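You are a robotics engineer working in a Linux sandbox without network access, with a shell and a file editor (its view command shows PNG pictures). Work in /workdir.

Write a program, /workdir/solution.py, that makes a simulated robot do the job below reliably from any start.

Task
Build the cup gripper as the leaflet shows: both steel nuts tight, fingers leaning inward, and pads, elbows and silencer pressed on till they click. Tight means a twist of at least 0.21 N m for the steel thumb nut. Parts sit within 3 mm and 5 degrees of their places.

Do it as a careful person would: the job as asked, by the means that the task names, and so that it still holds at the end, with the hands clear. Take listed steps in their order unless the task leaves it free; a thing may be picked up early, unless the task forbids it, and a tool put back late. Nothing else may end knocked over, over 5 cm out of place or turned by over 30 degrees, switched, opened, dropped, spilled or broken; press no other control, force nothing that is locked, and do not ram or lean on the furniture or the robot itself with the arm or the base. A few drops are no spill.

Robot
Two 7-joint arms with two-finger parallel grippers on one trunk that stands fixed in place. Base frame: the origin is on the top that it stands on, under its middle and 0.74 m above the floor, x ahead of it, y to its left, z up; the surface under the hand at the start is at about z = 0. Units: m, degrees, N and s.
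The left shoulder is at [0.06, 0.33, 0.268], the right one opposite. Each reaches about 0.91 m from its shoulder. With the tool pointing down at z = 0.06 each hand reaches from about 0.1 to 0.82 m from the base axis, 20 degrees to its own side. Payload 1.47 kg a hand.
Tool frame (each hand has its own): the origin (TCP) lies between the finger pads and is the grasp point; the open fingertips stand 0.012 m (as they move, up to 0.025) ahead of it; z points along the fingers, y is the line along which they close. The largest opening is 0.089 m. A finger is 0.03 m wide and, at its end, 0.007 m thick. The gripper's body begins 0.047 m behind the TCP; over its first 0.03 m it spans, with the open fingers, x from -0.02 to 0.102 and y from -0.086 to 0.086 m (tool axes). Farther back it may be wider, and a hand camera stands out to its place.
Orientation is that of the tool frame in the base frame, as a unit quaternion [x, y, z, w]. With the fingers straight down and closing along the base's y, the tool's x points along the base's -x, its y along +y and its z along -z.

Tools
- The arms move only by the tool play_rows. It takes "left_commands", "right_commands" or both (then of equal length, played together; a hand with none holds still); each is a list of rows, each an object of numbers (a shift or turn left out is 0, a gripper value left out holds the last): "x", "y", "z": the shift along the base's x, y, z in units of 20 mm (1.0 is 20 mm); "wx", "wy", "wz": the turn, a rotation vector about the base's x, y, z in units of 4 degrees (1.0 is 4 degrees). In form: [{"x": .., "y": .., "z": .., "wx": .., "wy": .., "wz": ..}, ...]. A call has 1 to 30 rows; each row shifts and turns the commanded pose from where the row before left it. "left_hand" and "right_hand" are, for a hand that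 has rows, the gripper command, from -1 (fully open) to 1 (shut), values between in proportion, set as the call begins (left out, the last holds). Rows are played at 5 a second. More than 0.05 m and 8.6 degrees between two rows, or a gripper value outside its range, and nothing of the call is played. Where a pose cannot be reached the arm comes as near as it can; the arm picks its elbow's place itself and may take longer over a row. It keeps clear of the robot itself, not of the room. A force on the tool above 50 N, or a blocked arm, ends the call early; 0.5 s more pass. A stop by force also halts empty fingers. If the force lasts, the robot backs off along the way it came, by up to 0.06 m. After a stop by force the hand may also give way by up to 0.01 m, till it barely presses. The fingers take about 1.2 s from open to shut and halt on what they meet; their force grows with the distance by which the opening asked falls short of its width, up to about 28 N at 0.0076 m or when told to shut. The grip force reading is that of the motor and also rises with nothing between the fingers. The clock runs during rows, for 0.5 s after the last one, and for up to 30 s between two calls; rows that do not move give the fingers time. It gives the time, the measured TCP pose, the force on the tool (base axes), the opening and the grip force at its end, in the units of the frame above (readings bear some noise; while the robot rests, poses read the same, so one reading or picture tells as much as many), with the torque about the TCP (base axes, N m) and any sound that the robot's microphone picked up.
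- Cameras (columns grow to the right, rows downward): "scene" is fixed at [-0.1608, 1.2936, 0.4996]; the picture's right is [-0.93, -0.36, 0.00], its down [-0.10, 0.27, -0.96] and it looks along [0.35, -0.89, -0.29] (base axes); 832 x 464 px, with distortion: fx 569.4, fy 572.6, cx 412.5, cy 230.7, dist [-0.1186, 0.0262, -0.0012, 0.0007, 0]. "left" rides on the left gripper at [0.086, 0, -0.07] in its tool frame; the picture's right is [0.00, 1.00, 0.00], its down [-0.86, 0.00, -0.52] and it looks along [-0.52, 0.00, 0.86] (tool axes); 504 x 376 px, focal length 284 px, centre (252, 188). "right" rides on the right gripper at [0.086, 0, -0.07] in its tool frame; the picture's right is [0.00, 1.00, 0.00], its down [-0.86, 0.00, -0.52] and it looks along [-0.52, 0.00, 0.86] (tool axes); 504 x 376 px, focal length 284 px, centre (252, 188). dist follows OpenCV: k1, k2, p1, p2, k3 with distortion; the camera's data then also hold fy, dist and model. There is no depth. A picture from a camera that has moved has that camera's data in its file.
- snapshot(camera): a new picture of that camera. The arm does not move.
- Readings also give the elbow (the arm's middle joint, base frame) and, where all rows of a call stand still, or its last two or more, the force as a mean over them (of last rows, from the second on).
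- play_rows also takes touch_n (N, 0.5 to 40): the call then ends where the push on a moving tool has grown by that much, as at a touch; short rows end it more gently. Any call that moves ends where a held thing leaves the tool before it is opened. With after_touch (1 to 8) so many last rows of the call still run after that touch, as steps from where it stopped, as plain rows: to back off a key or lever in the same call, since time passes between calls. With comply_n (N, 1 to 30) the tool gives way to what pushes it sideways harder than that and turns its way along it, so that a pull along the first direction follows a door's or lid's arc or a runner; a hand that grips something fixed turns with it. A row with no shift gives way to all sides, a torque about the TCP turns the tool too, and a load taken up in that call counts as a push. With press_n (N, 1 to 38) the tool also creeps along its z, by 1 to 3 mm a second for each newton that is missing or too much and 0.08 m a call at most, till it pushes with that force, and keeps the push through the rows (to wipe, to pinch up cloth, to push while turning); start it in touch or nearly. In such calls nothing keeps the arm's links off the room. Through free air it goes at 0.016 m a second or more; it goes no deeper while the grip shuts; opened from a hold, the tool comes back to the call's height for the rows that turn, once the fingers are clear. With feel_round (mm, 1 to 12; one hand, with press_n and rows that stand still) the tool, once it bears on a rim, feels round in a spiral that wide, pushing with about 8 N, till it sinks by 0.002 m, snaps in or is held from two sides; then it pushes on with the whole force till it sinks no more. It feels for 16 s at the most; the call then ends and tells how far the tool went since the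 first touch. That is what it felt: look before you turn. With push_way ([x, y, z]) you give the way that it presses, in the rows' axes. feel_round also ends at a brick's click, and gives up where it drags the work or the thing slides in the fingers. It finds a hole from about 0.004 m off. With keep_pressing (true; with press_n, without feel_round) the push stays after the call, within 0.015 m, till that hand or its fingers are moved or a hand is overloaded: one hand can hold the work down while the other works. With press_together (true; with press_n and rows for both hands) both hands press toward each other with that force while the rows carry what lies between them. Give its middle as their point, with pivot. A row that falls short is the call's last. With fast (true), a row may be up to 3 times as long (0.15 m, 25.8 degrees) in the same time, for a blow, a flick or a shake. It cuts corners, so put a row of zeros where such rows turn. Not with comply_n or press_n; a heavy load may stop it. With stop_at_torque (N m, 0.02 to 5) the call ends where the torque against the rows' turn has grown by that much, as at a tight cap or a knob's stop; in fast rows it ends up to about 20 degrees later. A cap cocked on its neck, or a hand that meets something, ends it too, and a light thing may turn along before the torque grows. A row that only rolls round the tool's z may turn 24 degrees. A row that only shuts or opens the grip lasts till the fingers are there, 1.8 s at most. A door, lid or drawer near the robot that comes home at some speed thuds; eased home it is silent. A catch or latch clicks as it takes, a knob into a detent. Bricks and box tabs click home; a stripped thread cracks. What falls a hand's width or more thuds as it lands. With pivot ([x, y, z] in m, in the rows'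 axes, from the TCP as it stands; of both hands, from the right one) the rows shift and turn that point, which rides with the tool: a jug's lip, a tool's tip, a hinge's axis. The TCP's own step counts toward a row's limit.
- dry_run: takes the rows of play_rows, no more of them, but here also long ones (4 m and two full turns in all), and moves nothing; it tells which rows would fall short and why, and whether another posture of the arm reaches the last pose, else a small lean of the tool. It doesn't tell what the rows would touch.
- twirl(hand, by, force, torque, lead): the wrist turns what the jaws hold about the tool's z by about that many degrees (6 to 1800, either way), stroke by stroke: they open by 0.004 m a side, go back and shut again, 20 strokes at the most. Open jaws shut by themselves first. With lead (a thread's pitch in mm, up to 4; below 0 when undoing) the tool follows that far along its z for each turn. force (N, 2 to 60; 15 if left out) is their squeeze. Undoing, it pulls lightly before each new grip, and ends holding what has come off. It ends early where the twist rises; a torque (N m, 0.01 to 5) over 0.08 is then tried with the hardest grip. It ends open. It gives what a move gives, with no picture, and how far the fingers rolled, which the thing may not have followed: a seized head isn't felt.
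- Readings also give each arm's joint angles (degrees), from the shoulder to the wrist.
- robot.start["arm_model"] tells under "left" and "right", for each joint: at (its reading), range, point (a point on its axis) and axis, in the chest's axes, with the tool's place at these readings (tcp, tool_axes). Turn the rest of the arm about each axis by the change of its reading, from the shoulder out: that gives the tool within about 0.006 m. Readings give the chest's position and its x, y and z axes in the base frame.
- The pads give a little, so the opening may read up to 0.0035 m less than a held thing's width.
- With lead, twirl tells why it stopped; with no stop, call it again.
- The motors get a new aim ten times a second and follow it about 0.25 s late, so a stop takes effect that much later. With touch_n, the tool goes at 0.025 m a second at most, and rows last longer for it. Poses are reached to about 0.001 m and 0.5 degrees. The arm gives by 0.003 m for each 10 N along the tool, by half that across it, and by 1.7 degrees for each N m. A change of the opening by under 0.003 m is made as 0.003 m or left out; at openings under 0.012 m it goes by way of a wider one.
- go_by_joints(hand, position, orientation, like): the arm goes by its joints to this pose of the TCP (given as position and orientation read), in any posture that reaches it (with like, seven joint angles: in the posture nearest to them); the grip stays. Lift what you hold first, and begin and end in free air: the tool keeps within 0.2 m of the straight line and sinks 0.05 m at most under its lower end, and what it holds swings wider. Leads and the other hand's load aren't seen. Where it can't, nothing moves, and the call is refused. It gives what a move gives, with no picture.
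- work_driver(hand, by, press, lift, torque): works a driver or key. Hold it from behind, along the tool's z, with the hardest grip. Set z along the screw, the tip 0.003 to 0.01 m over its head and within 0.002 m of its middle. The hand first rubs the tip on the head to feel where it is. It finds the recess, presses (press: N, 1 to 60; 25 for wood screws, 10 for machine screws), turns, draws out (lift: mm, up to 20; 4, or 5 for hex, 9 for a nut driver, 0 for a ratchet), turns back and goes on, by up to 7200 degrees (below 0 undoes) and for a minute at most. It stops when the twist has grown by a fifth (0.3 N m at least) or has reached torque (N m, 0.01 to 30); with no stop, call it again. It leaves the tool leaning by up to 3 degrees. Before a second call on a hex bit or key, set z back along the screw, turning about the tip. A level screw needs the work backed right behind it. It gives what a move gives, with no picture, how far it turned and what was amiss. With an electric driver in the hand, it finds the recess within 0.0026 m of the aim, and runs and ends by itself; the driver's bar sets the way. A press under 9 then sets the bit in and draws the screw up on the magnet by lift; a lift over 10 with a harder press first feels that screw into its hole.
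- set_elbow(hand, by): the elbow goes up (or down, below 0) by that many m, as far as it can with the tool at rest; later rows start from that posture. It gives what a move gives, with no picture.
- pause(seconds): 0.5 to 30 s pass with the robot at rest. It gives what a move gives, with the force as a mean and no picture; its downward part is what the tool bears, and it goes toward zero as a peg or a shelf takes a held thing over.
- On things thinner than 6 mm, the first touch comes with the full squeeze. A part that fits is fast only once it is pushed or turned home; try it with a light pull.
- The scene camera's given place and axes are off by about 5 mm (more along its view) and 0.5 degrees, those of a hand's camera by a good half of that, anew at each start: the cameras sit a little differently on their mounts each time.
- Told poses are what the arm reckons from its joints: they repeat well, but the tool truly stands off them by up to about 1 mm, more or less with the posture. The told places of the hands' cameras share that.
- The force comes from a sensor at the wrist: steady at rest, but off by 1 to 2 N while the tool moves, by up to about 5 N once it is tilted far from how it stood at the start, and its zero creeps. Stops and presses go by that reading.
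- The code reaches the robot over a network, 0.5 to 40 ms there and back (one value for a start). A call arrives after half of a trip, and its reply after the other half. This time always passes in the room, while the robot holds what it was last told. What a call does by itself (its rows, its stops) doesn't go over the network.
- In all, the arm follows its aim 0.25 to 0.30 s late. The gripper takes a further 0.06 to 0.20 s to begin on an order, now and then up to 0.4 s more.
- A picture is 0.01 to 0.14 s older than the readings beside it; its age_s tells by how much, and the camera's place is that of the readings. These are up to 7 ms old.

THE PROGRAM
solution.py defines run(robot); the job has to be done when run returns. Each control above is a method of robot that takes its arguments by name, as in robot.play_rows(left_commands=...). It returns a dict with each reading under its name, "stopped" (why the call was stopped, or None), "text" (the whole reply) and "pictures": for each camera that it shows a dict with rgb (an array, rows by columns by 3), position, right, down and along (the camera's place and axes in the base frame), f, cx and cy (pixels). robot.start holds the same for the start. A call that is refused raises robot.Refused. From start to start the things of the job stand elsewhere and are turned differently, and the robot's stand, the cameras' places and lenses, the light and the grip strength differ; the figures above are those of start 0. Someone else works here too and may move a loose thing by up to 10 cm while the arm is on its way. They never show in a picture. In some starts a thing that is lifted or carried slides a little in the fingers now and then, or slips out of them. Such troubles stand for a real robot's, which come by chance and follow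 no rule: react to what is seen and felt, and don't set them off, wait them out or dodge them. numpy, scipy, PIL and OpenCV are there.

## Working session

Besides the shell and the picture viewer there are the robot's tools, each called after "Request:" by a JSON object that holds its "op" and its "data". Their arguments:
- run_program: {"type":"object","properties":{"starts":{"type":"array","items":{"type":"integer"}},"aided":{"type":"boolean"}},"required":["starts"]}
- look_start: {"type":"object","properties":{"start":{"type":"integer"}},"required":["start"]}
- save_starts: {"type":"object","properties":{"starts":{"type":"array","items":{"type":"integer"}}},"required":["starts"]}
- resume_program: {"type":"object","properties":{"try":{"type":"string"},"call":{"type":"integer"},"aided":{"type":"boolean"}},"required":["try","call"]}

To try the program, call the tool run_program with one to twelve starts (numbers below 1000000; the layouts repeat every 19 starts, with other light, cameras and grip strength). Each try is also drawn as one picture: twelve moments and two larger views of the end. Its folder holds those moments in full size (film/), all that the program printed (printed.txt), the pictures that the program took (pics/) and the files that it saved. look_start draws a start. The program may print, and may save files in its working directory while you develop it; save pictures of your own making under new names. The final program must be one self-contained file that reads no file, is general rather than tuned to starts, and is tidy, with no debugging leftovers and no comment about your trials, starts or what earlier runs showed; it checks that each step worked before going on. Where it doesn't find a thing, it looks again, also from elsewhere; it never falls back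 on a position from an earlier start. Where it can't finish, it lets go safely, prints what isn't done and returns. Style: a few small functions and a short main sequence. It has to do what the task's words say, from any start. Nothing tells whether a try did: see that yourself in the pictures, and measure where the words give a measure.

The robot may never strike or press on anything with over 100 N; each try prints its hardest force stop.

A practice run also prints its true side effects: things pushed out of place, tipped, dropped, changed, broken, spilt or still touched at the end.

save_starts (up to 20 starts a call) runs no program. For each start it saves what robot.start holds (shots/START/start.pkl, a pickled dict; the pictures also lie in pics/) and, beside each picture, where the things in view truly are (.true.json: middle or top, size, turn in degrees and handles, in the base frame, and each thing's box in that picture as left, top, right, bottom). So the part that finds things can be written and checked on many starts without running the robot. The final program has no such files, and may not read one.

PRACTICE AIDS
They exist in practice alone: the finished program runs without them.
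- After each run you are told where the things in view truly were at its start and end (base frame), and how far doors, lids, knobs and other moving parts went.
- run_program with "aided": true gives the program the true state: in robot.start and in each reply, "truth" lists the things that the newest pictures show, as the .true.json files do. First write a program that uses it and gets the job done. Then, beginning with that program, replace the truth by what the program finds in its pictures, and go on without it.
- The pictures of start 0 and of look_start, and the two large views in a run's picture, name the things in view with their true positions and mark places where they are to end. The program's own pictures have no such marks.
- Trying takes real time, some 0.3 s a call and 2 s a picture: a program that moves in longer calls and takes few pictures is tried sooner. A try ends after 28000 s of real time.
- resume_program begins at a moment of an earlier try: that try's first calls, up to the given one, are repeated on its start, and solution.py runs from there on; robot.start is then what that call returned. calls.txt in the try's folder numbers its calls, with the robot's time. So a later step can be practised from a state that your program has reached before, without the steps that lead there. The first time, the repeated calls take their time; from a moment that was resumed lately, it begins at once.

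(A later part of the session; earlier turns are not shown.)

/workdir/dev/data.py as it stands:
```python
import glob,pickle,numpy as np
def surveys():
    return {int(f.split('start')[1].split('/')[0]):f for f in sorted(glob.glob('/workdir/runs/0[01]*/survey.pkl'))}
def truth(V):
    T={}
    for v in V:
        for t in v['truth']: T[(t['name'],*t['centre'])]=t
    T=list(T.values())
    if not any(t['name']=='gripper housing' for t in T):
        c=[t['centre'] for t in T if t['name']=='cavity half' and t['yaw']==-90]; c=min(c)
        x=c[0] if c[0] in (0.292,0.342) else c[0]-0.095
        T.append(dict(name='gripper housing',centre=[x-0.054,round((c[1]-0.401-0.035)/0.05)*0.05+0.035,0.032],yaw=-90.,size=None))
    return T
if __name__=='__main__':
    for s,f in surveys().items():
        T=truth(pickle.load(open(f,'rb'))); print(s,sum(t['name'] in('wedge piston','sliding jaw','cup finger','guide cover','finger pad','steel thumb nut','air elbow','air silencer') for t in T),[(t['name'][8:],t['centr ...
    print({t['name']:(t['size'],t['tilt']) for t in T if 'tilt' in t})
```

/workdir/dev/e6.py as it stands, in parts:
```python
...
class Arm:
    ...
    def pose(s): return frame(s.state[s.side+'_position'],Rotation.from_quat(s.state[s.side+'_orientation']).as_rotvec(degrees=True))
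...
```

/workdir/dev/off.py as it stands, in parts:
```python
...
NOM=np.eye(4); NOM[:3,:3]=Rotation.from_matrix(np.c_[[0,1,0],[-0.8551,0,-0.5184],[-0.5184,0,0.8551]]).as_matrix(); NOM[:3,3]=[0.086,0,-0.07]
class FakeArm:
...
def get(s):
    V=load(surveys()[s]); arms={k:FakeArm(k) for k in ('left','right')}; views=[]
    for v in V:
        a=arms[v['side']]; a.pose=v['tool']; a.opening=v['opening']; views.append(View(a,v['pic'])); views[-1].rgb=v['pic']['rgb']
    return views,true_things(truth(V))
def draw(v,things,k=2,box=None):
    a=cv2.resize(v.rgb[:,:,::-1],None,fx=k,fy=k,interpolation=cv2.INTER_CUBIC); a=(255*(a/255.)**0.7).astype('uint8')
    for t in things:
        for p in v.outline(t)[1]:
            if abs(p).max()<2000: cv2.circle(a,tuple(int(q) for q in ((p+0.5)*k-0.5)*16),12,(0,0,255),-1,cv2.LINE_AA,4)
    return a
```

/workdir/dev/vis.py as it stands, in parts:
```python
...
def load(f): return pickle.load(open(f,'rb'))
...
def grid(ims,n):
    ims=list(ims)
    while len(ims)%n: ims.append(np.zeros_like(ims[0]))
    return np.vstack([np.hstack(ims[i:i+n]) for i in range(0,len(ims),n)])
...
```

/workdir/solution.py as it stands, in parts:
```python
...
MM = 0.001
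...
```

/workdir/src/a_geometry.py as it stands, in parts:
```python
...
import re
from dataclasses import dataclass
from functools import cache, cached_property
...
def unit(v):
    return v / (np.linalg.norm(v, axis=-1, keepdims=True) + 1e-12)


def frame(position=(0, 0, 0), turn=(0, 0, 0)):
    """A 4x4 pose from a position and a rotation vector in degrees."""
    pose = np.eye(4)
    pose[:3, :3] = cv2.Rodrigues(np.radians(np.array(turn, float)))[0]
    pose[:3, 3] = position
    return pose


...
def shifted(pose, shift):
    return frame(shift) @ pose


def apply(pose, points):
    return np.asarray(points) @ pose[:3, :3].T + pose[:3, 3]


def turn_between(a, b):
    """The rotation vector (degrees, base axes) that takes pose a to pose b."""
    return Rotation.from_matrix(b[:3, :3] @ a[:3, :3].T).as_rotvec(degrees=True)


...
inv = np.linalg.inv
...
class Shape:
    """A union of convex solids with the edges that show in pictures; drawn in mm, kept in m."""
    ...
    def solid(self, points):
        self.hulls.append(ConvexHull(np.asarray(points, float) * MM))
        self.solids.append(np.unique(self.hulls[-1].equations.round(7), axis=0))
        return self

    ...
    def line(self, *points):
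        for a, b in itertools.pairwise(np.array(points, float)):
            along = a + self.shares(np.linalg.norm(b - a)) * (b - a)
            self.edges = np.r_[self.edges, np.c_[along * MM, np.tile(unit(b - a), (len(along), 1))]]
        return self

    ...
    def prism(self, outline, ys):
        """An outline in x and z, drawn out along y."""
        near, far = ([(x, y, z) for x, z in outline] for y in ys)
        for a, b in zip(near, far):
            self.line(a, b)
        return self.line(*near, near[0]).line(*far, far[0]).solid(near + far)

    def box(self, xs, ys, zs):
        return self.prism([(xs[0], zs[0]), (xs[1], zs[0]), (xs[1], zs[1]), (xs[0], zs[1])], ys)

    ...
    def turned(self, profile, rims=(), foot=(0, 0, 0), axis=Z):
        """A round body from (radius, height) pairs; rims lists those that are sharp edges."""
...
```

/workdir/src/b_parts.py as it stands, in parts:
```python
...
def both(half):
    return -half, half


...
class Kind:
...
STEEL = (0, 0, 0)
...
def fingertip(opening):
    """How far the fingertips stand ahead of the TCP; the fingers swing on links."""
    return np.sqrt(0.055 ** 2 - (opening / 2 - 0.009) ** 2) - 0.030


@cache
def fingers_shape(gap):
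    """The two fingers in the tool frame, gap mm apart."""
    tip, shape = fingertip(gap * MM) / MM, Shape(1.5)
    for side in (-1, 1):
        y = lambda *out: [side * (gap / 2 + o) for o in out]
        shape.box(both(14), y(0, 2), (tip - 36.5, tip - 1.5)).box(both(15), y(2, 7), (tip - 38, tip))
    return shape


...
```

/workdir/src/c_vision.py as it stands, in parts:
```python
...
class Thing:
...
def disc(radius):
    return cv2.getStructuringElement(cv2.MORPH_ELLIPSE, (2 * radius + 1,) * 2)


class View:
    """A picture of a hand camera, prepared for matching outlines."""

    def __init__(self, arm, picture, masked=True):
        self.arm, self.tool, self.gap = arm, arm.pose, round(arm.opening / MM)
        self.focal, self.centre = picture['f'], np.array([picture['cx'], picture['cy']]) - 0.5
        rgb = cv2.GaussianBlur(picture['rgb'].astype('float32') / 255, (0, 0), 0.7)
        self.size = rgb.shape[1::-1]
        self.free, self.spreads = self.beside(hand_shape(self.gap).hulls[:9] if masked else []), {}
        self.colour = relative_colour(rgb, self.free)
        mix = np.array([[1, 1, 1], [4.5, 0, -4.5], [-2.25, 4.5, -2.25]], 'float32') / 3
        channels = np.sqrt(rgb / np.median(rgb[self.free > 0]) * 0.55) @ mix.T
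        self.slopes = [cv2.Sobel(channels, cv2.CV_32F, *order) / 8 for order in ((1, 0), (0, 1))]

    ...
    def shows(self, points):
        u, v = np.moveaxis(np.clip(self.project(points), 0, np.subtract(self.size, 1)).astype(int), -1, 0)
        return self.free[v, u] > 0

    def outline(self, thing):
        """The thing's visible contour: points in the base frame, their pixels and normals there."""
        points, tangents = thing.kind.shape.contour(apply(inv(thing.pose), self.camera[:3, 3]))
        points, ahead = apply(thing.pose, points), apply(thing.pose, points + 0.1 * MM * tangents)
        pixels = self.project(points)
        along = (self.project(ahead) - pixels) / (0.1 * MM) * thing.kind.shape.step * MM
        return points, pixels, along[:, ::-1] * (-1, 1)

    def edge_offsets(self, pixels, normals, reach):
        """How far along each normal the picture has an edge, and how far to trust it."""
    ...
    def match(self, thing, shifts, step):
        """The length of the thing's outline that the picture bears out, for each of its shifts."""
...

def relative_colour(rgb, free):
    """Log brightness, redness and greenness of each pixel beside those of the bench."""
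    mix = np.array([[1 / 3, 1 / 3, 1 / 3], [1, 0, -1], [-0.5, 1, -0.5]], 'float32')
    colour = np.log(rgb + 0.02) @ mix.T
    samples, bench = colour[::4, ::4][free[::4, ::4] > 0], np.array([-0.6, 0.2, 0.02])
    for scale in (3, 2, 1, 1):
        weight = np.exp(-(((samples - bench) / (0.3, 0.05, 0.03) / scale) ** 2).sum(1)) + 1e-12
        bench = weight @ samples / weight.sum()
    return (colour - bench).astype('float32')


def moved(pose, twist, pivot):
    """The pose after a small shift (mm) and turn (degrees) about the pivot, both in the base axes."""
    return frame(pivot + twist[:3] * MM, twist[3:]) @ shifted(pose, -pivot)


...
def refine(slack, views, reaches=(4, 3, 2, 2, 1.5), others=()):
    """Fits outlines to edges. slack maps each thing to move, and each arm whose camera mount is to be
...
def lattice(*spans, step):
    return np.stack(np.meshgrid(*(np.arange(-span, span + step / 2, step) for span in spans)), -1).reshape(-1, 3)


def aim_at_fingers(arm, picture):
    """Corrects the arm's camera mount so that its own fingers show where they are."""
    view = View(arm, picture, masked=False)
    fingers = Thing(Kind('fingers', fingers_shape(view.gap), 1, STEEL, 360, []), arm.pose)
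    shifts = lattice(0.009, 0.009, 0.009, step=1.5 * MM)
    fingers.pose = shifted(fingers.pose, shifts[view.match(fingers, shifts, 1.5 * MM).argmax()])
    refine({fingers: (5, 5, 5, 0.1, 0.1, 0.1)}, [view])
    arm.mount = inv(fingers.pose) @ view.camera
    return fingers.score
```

View /workdir/m1.png

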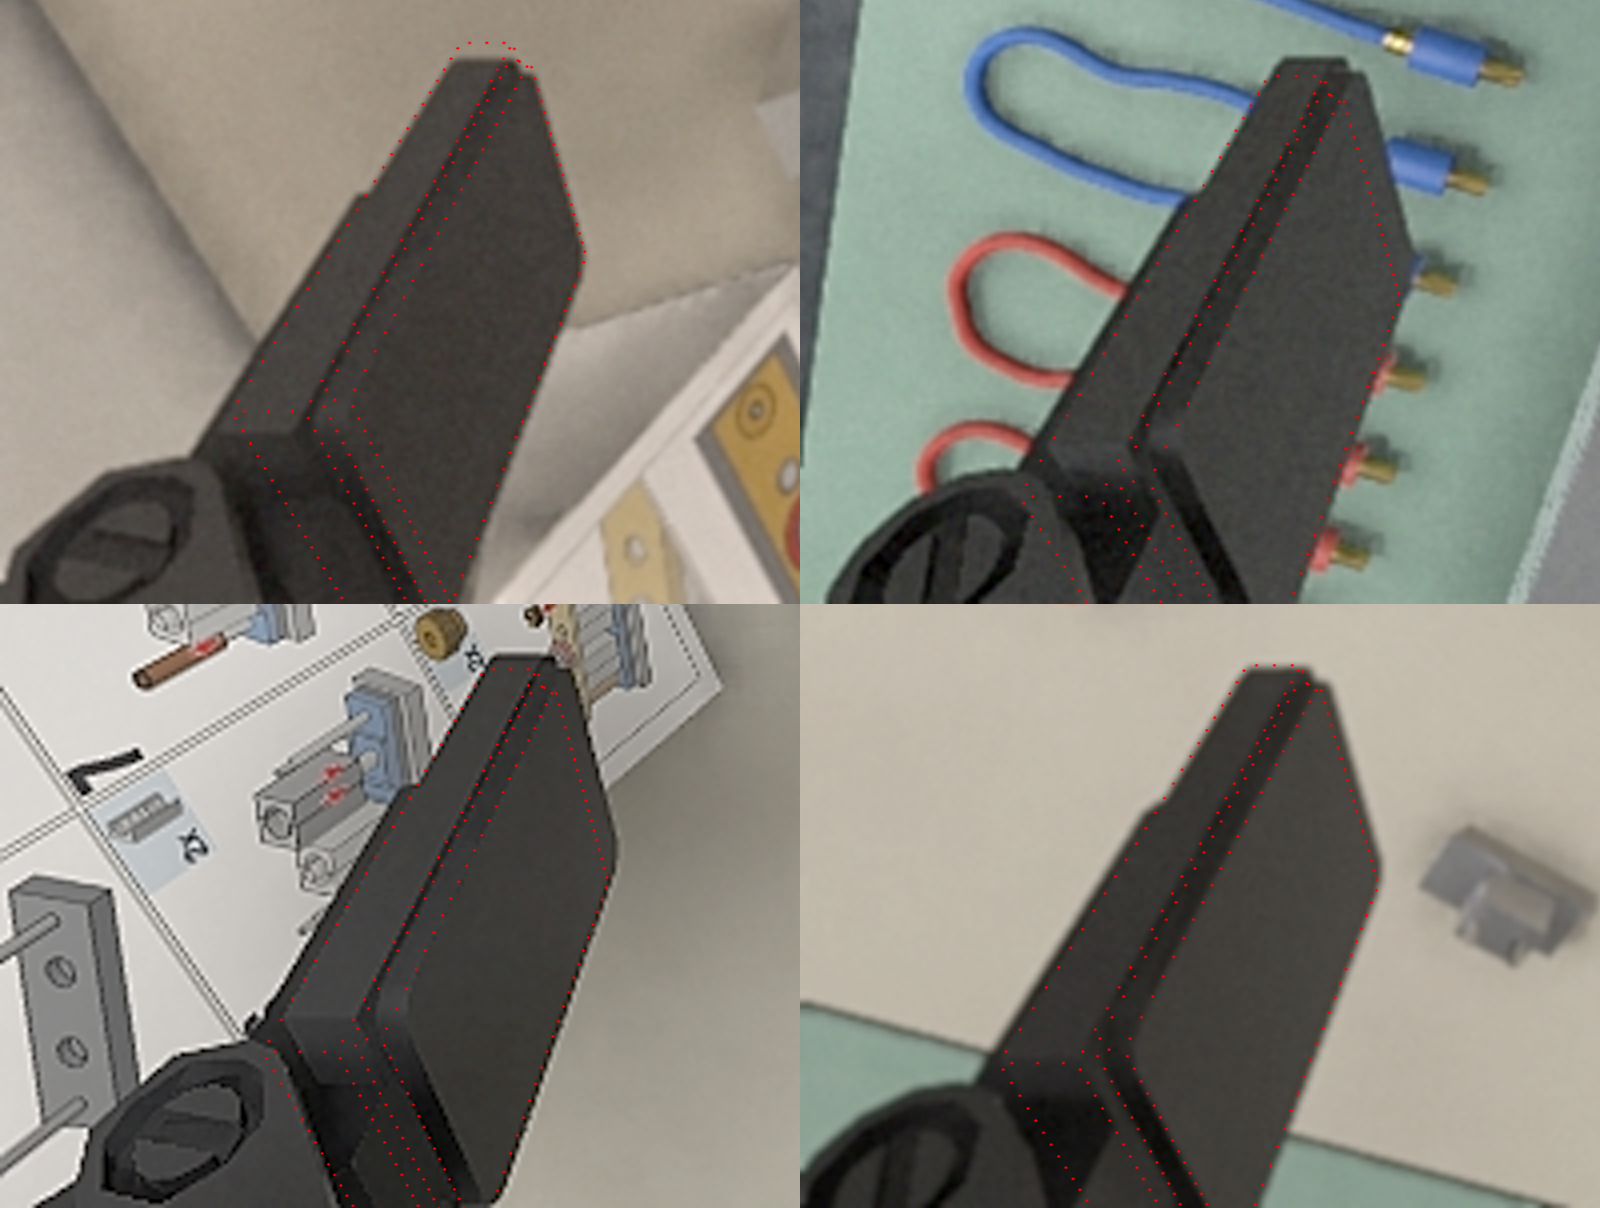

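```bash
cd /workdir && export OMP_NUM_THREADS=1 OPENBLAS_NUM_THREADS=1 && cat > dev/t3.py <<'E'
from off import *
np.set_printoptions(precision=2,suppress=True,linewidth=200)
M={};err=[]
for s in surveys():
    V,T=get(s); T=[t for t in T if t.kind not in (ELBOW,)]; L=[t for t in T if t.kind is LEAFLET]; T=[t for t in T if t.kind is not LEAFLET]
    for v in V: v.free=cv2.erode(v.free,disc(8))
    p0=[t.middle for t in T]; arms=[V[0].arm,V[9].arm]
    refine({**{t:(1,1,0.7,.2,.2,1) for t in T},**{a:(3,3,3,.4,.4,.4) for a in arms}},V,(6,6,4,4),others=L)
    refine({**{t:ON_BENCH for t in T},**{a:(3,3,3,.4,.4,.4) for a in arms}},V,(3,3,2,2,1.5,1.5),others=L)
    e=(np.array([t.middle for t in T])-p0)*1000; M[s]=[a.mount for a in arms]; err+=[(t.kind.name,*x,t.score) for t,x in zip(T,e)]
    print(s,*[np.r_[(a.mount[:3,3]-NOM[:3,3])*1000,turn_between(NOM,a.mount)] for a in arms],e.mean(0),e.std(0))
pickle.dump(M,open('/workdir/dev/mounts.pkl','wb'))
for k in set(e[0] for e in err):
    a=np.array([e[1:] for e in err if e[0]==k]); print(k,a.mean(0),a.std(0),a[:,3].min().round(2))
E
time python dev/t3.py
```

```text
0 [ 3.26  1.61 -2.92  0.12  0.08 -0.2 ] [ 1.16 -2.09 -0.78  0.16 -0.02  0.14] [-0.19  0.37 -0.02] [0.4  0.45 0.43]
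2 [ 4.5  -1.23 -4.99 -0.15 -0.26 -0.21] [ 1.71  0.72 -0.41 -0.17 -0.07 -0.07] [-0.66 -0.16 -0.03] [0.34 0.52 0.33]
20 [-2.8  -1.13 -0.05  0.13 -0.31  0.09] [ 2.47 -2.09 -0.12 -0.01  0.12 -0.08] [-0.07 -0.21 -0.  ] [0.3  0.3  0.39]
22 [ 6.32  3.63 -6.94  0.17 -0.03 -0.18] [ 1.15  0.67 -1.77 -0.16 -0.09 -0.07] [-0.26 -0.02 -0.04] [0.43 0.48 0.38]
23 [-0.3  -1.32  2.45  0.02  0.25 -0.24] [ 0.82  0.68 -3.89 -0.18  0.09 -0.22] [-0.31 -0.25 -0.01] [0.26 0.34 0.39]
24 [-3.62  1.08  5.89 -0.15 -0.09 -0.05] [ 1.11 -1.01 -0.11 -0.13  0.19 -0.2 ] [-0.32 -0.09  0.03] [0.33 0.36 0.5 ]
25 [-3.27 -0.46 -0.6  -0.07 -0.13 -0.14] [ 4.22 -0.15 -0.93 -0.08  0.19  0.12] [-0.09  0.1  -0.01] [0.37 0.34 0.52]
26 [-3.05  0.22 -1.14  0.32  0.32  0.09] [-1.88  1.18  2.66 -0.07  0.13  0.1 ] [-0.49  0.2   0.02] [0.25 0.31 0.45]
27 [ 0.41  1.95  0.97  0.05  0.28 -0.11] [ 1.19  1.66 -4.16 -0.26  0.19 -0.01] [-0.85 -0.36 -0.01] [0.43 0.28 0.48]
28 [ 0.41  1.84 -0.93 -0.11 -0.01 -0.21] [ 2.29  1.24 -0.36  0.03  0.19 -0.11] [ 0.    0.11 -0.01] [0.36 0.3  0.32]
29 [-0.72  1.12 -0.13  0.47  0.11  0.08] [-0.89 -2.61 -0.45  0.1   0.03 -0.05] [-0.32 -0.12  0.  ] [0.28 0.4  0.54]
30 [ 6.19  0.87 -6.5   0.01  0.01 -0.32] [ 1.36 -1.49  1.35 -0.01 -0.02 -0.04] [-0.19  0.12 -0.03] [0.15 0.43 0.49]
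31 [ 2.71  1.26 -1.4   0.25 -0.05  0.09] [-0.01 -0.79  1.88 -0.21  0.32 -0.25] [-0.06 -0.04  0.  ] [0.25 0.29 0.43]
32 [-3.8   1.67  1.61  0.24  0.19  0.11] [ 0.17  0.04 -3.23 -0.07  0.03 -0.  ] [ 0.43 -0.27 -0.  ] [0.48 0.37 0.38]
33 [-3.69  1.48  3.85 -0.04  0.26  0.07] [ 1.35 -0.74  1.51 -0.08  0.34  0.11] [-0.4  -0.03  0.03] [0.4  0.27 0.59]
34 [-3.61 -2.12  2.78  0.05  0.08 -0.1 ] [ 1.57 -0.17 -1.71  0.11 -0.25  0.12] [-0.21 -0.    0.01] [0.28 0.22 0.43]
35 [ 0.5   3.19  1.31  0.18  0.38 -0.  ] [-4.2  -1.9   2.74 -0.16 -0.1  -0.3 ] [-0.21 -0.37  0.03] [0.43 0.36 0.33]
36 [-0.21  2.2   1.64  0.21 -0.03  0.26] [-2.81 -2.    0.77 -0.11  0.04  0.07] [-0.32 -0.07  0.02] [0.38 0.33 0.37]
37 [-2.95  2.18  0.73  0.48  0.13 -0.15] [ 2.39 -0.58 -4.96  0.    0.15  0.12] [-0.27  0.45 -0.02] [0.39 0.31 0.39]
pad [-0.29 -0.05 -0.52  0.47] [0.49 0.52 0.3  0.09] 0.3
housing [-0.05  0.1   0.01  0.67] [0.27 0.26 0.12 0.04] 0.6
nut [-0.46 -0.14 -0.26  0.48] [0.42 0.39 0.22 0.04] 0.38
cover [-0.08  0.01  0.87  0.8 ] [0.33 0.41 0.17 0.05] 0.7
jaw [-0.3  -0.09  0.09  0.55] [0.33 0.33 0.22 0.05] 0.46
silencer [-0.27  0.09 -0.14  0.56] [0.52 0.46 0.26 0.07] 0.45
piston [-0.06  0.17  0.43  0.5 ] [0.44 0.46 0.17 0.06] 0.33
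finger [-0.25 -0.11  0.08  0.53] [0.42 0.37 0.2  0.06] 0.37
real	0m58.105s
user	0m57.814s
sys	0m0.276s
```

```bash
cd /workdir && export OMP_NUM_THREADS=1 OPENBLAS_NUM_THREADS=1 && cat > dev/t4.py <<'E'
from off import *
np.set_printoptions(precision=2,suppress=True,linewidth=200)
M=load('/workdir/dev/mounts.pkl')
def sil(gap,d):
    tip=fingertip(gap*MM)/MM; h=gap/2; out=[]
    for s in (-1,1):
        out+=[((15,s*(h+d[0]),tip-13),(15,s*(h+d[0]),tip-1.5)),((15,s*(h+2.7),tip+d[1]),(15,s*(h+6.3),tip+d[1])),((-12,s*h,tip+d[2]),(12,s*h,tip+d[2])),((d[3],s*h,tip-4),(d[3],s*h,tip-30)),((9,s*(h+d[4]),tip-12),(9,s*(h+d[4]),tip-30))]
    return out
def thing(lines,pose):
    S=Shape(0.7)
    for l in lines: S.line(*l)
    S.middle=np.zeros(3); S.radius=0.06
    return Thing(Kind('f',S,1,0,0,[]),pose)
D=np.array([7,0,-1.5,-14,12.]); views=[]
for s,f in surveys().items():
    V=load(f)
    for i in (0,1):
        vs=V[9*i:9*i+9]; a=FakeArm(vs[0]['side']); a.pose=np.eye(4); a.opening=vs[0]['opening']; a.mount=M[s][i]
        pic=dict(vs[0]['pic'],rgb=np.median([v['pic']['rgb'] for v in vs],0)); v=View(a,pic,masked=False); v.rgb=pic['rgb'].astype('uint8'); views.append(v)
print(sorted(set(v.arm.opening for v in views)))
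for reach in (4,3,2,2):
    E=[]
    for v in views:
        row=[]
        for k,(l0,l1) in enumerate(zip(sil(88.8,D),sil(88.8,D+1))):
            P,px,n=v.outline(thing([l0],np.eye(4))); px1=v.outline(thing([l1],np.eye(4)))[1]; n=unit(n)
            o,w=v.edge_offsets(px,n,reach); w*=v.shows(P); row.append(((o/((px1-px)*n).sum(1))@w)/(w.sum()+1e-9))
        E.append(row)
    E=np.array(E); D+=np.median(E.reshape(-1,5),0); print(D,np.median(E,0),E.std(0))
R=[]
for v in views:
    t=thing(sil(88.8,D),np.eye(4)); refine({t:(5,5,5,.01,.01,.01)},[v]); R.append([*t.pose[:3,3]*1000,t.score])
print(np.mean(R,0),np.std(R,0))
cv2.imwrite('/workdir/m1.png',grid([draw(v,[thing(sil(88.8,D),np.eye(4))],4)[900:,:800] for v in views[2:4]],2))
E
time python dev/t4.py
```

```text
[0.0887, 0.0888, 0.0889]
[  7.69  -1.25  -1.82 -13.99  12.55] [ 0.67 -1.3  -0.21 -0.11  0.58  0.77 -1.12 -0.38  0.15  0.52] [0.31 0.53 0.83 0.81 0.22 0.43 0.65 0.64 0.82 0.25]
[  7.71  -1.39  -1.81 -13.99  12.89] [-0.   -0.14  0.11 -0.12  0.34  0.11 -0.15 -0.07  0.15  0.33] [0.32 0.43 0.83 0.81 0.2  0.43 0.43 0.64 0.81 0.25]
[  7.72  -1.39  -1.81 -13.99  13.01] [-0.02  0.01  0.11 -0.12  0.1   0.06 -0.01 -0.07  0.14  0.13] [0.31 0.43 0.8  0.79 0.2  0.41 0.42 0.63 0.8  0.28]
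[  7.72  -1.39  -1.81 -13.99  13.1 ] [-0.03 -0.    0.11 -0.12  0.04  0.06 -0.01 -0.07  0.14  0.11] [0.31 0.43 0.8  0.79 0.24 0.41 0.42 0.63 0.8  0.3 ]
[ 0.09  0.05 -0.06  0.86] [0.23 0.34 0.48 0.06]
real	0m3.103s
user	0m2.661s
sys	0m0.444s
```

View /workdir/m1.png

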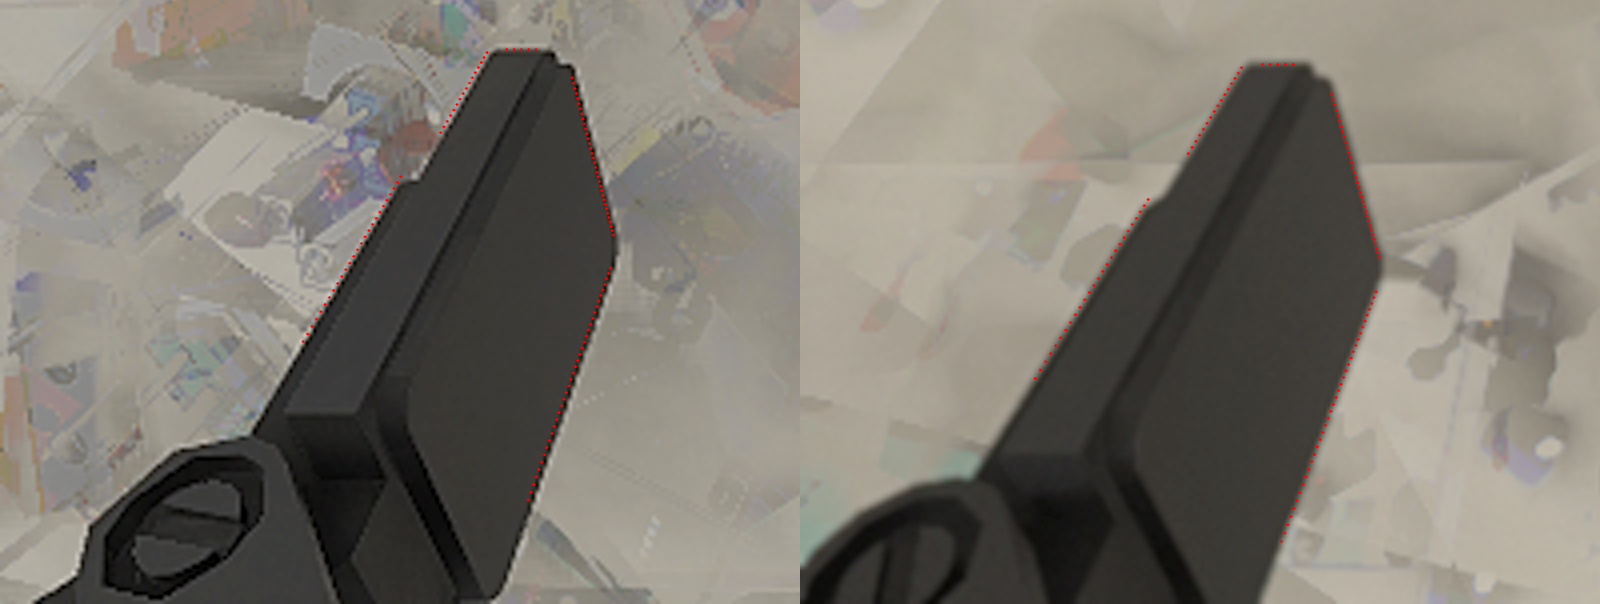

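```bash
cd /workdir && export OMP_NUM_THREADS=1 OPENBLAS_NUM_THREADS=1 && python - <<'E'
s=open('src/b_parts.py').read()
a=s.index('@cache\ndef fingers_shape'); 
s=s[:a]+'''def finger_outline(gap):
    """The lines where the open fingers stand out against the bench, in the tool frame."""
    tip, shape = fingertip(gap * MM) / MM, Shape(0.7)
    for side in (-1, 1):
        for line in (((15, 7.7, -13), (15, 7.7, -2.5)), ((15, 2.7, -1.4), (15, 6.8, -1.4)), ((9, 13.1, -12), (9, 13.1, -30)),
                     ((-12, 0, -1.8), (12, 0, -1.8)), ((-14, 0, -4), (-14, 0, -30))):
            shape.line(*[(x, side * (gap / 2 + y), tip + z) for x, y, z in line])
    return shape.solid(np.r_[np.eye(3), -np.eye(3)])


@cache
def hand_shape(gap):
    """The hand with its fingers gap mm apart, its camera and the wrist, in the tool frame."""
    tip, shape = fingertip(gap * MM) / MM, Shape(50)
    for side in (-1, 1):
        for half, outline in ((15, [(0, 0), (7.5, 0), (7.5, -38), (0, -38)]),
                              (9, [(2, -9), (13, -9), (13, -40), (2, -40)]),
                              (13, [(3, -38), (15, -38), (46, -62 - gap / 6), (40 - gap / 2, -110), (8 - gap / 2, -80)])):
            shape.solid([(x, side * (gap / 2 + y), tip + z) for x in both(half) for y, z in outline])
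    shape.prism([(-20, -44), (33, -44), (38, -90), (38, -150), (-38, -150), (-38, -90)], both(52))
    shape.box((-57, -30), both(18), (-115, -80))
    shape.prism([(70, -80), (102, -60), (114, -80), (82, -102)], both(24))
    shape.prism([(30, -150), (30, -125), (82, -85), (95, -95)], both(15))
    return shape.turned([(60, -330), (60, -240), (42, -200), (42, -150)])
'''
open('src/b_parts.py','w').write(s)
s=open('src/c_vision.py').read()
a=s.index('    def __init__(self, arm, picture'); b=s.index('    def outline(self')
s=s[:a]+'''    def __init__(self, arm, picture):
        self.arm, self.tool, self.gap = arm, arm.pose, round(arm.opening / MM)
        self.focal, self.centre = picture['f'], np.array([picture['cx'], picture['cy']]) - 0.5
        self.rgb = cv2.GaussianBlur(picture['rgb'].astype('float32') / 255, (0, 0), 0.7)
        self.size, self.spreads = np.array(self.rgb.shape[1::-1]), {}

    @property
    def camera(self):
        return self.tool @ self.arm.mount

    def pixels(self, local):
        return local[..., :2] / np.maximum(local[..., 2:], 0.01) * self.focal + self.centre

    def project(self, points):
        return self.pixels(apply(inv(self.camera), points))

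    def at(self, image, points):
        """The image's values where the points show; at its border for points beyond."""
        u, v = np.moveaxis(np.clip(self.project(points) + 0.5, 0, self.size - 1).astype(int), -1, 0)
        return image[v, u]

    def shows(self, points):
        return self.at(self.free, points) > 0

    @cached_property
    def free(self):
        """1 where the picture is neither covered by the hand nor near its border."""
        free = np.zeros(self.rgb.shape[:2], 'uint8')
        free[3:-3, 3:-3] = 1
        for hull in hand_shape(self.gap).hulls[:7]:
            outline = self.project(apply(self.tool, hull.points)).round().astype('int32')
            cv2.fillConvexPoly(free, cv2.convexHull(outline), 0)
        return cv2.erode(free, disc(3))

    @cached_property
    def colour(self):
        """Log brightness, redness and greenness of each pixel beside those of the bench."""
        colour = np.log(self.rgb + 0.02) @ np.array([[1 / 3, 1 / 3, 1 / 3], [1, 0, -1], [-0.5, 1, -0.5]]).T
        samples, bench = colour[::4, ::4][self.free[::4, ::4] > 0], np.array([-0.6, 0.2, 0.02])
        for scale in (3, 2, 1, 1):
            weight = np.exp(-(((samples - bench) / (0.3, 0.05, 0.03) / scale) ** 2).sum(1)) + 1e-12
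            bench = weight @ samples / weight.sum()
        return (colour - bench).astype('float32')

    @cached_property
    def slopes(self):
        mix = np.array([[1, 1, 1], [4.5, 0, -4.5], [-2.25, 4.5, -2.25]], 'float32') / 3
        channels = np.sqrt(self.rgb * 0.65 / np.quantile(self.rgb[::4, ::4], 0.8).item()) @ mix.T
        return [cv2.Sobel(channels, cv2.CV_32F, *order) / 8 for order in ((1, 0), (0, 1))]

'''+s[b:]
a=s.index('def relative_colour'); b=s.index('def moved(')
s=s[:a]+s[b:]
a=s.index('def aim_at_fingers')
s=s[:a]+'''def aim_at_fingers(views):
    """Shifts the camera mount of the views' arm so that its own fingers show where they are."""
    view = copy(views[0])
    view.rgb, view.free = np.median([each.rgb for each in views], axis=0), np.ones_like(view.rgb[..., 0])
    fingers = Thing(Kind('fingers', finger_outline(view.gap), 1, STEEL, 360, []), view.tool)
    shifts = lattice(0.01, 0.01, 0.01, step=MM)
    fingers.pose = shifted(fingers.pose, shifts[view.match(fingers, shifts, MM).argmax()])
    refine({fingers: (5, 5, 5, 0.01, 0.01, 0.01)}, [view])
    view.arm.mount = inv(fingers.pose) @ view.camera
    views[0].spreads = {}
    return fingers.score
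'''
open('src/c_vision.py','w').write(s)
s=open('src/a_geometry.py').read().replace('from dataclasses','from copy import copy\nfrom dataclasses'); open('src/a_geometry.py','w').write(s)
s=open('dev/off.py').read().replace("; views[-1].rgb=v['pic']['rgb']","").replace("    return views,true","    aim_at_fingers(views[:9]); aim_at_fingers(views[9:])\n    return views,true").replace("a=(255*(a/255.)**0.7)","a=(255*a.clip(0,1)**0.7)")
s+="np.set_printoptions(precision=2,suppress=True,linewidth=200)\n"
open('dev/off.py','w').write(s)
E
cat > dev/t5.py <<'E'
from off import *
M=load('/workdir/dev/mounts.pkl'); C={}; ims=[]; D=[]
for s in surveys():
    V,T=get(s); D+=[(inv(M[s][i])@V[9*i].arm.mount)[:3,3]*1000 for i in (0,1)]
    for t in T:
        S=t.kind.shape; P=apply(t.pose,S.middle+0.5*(S.cloud-S.middle))
        c=[np.median(v.at(v.colour,P),0) for v in V if v.shows(P).mean()>0.8]
        if c: C.setdefault(t.kind.name,[]).append([*np.median(c,0),len(c)])
    if s in (2,30,24):
        g=np.stack(np.meshgrid(np.arange(0.9,-0.95,-0.004),np.arange(0.8,-0.2,-0.004)),-1); P=np.dstack([g[...,1],g[...,0],0*g[...,0]+0.01])
        ok=np.array([v.shows(P) for v in V])
        busy=np.array([v.at(cv2.GaussianBlur(np.max(v.ridges,0),(0,0),4),P) for v in V]); col=np.array([v.at(v.colour,P) for v in V])
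        busy[~ok]=np.nan; col[~ok]=np.nan
        b=np.nan_to_num(np.nanquantile(busy,0.25,axis=0)); c=np.nan_to_num(np.nanmedian(col,0))
        ims+=[cv2.cvtColor((b*500).clip(0,255).astype('uint8'),8),np.clip(128+c*(100,400,400),0,255).astype('uint8'),cv2.applyColorMap((ok.sum(0)*25).clip(0,255).astype('uint8'),cv2.COLORMAP_JET)]
print(np.abs(D).max(0),np.std(D,0))
for k,c in C.items(): print(k,np.median(c,0),np.min(c,0),np.max(c,0))
cv2.imwrite('/workdir/m1.png',grid(ims,3))
E
time python dev/t5.py 2>&1 | grep -v -i warn
```

```text
  return fnb._ureduce(a,
  b=np.nan_to_num(np.nanquantile(busy,0.25,axis=0)); c=np.nan_to_num(np.nanmedian(col,0))
[1.47 1.15 0.91] [0.6  0.39 0.48]
piston [-0.84  1.35  0.41  7.  ] [-1.    1.29  0.39  5.  ] [-0.77  1.42  0.45 11.  ]
finger [-0.19 -0.03 -0.01  6.  ] [-0.33 -0.15 -0.04  3.  ] [ 0.04  0.01  0.01 11.  ]
jaw [-0.1  -0.15 -0.03  7.  ] [-0.4  -0.18 -0.04  2.  ] [ 0.33 -0.09 -0.02 11.  ]
cover [-0.56 -0.36  0.36 10.  ] [-0.64 -0.38  0.34  6.  ] [-0.39 -0.33  0.38 11.  ]
pad [-0.49  1.42  0.1   7.  ] [-1.05  1.28  0.07  3.  ] [-0.35  1.49  0.13 11.  ]
nut [-0.04 -0.07 -0.01  8.  ] [-0.44 -0.14 -0.03  4.  ] [ 0.43 -0.03 -0.   12.  ]
elbow [-0.33 -1.1  -0.03  7.5 ] [-0.51 -1.25 -0.06  5.  ] [-0.2  -0.99 -0.   11.  ]
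silencer [ 0.31 -0.06 -0.01  7.  ] [-0.01 -0.1  -0.02  4.  ] [ 0.41 -0.02 -0.   11.  ]
housing [-1.06 -0.18 -0.05  9.  ] [-1.14 -0.19 -0.05  4.  ] [-0.93 -0.16 -0.04 10.  ]
real	0m24.100s
user	0m23.473s
sys	0m0.620s
```

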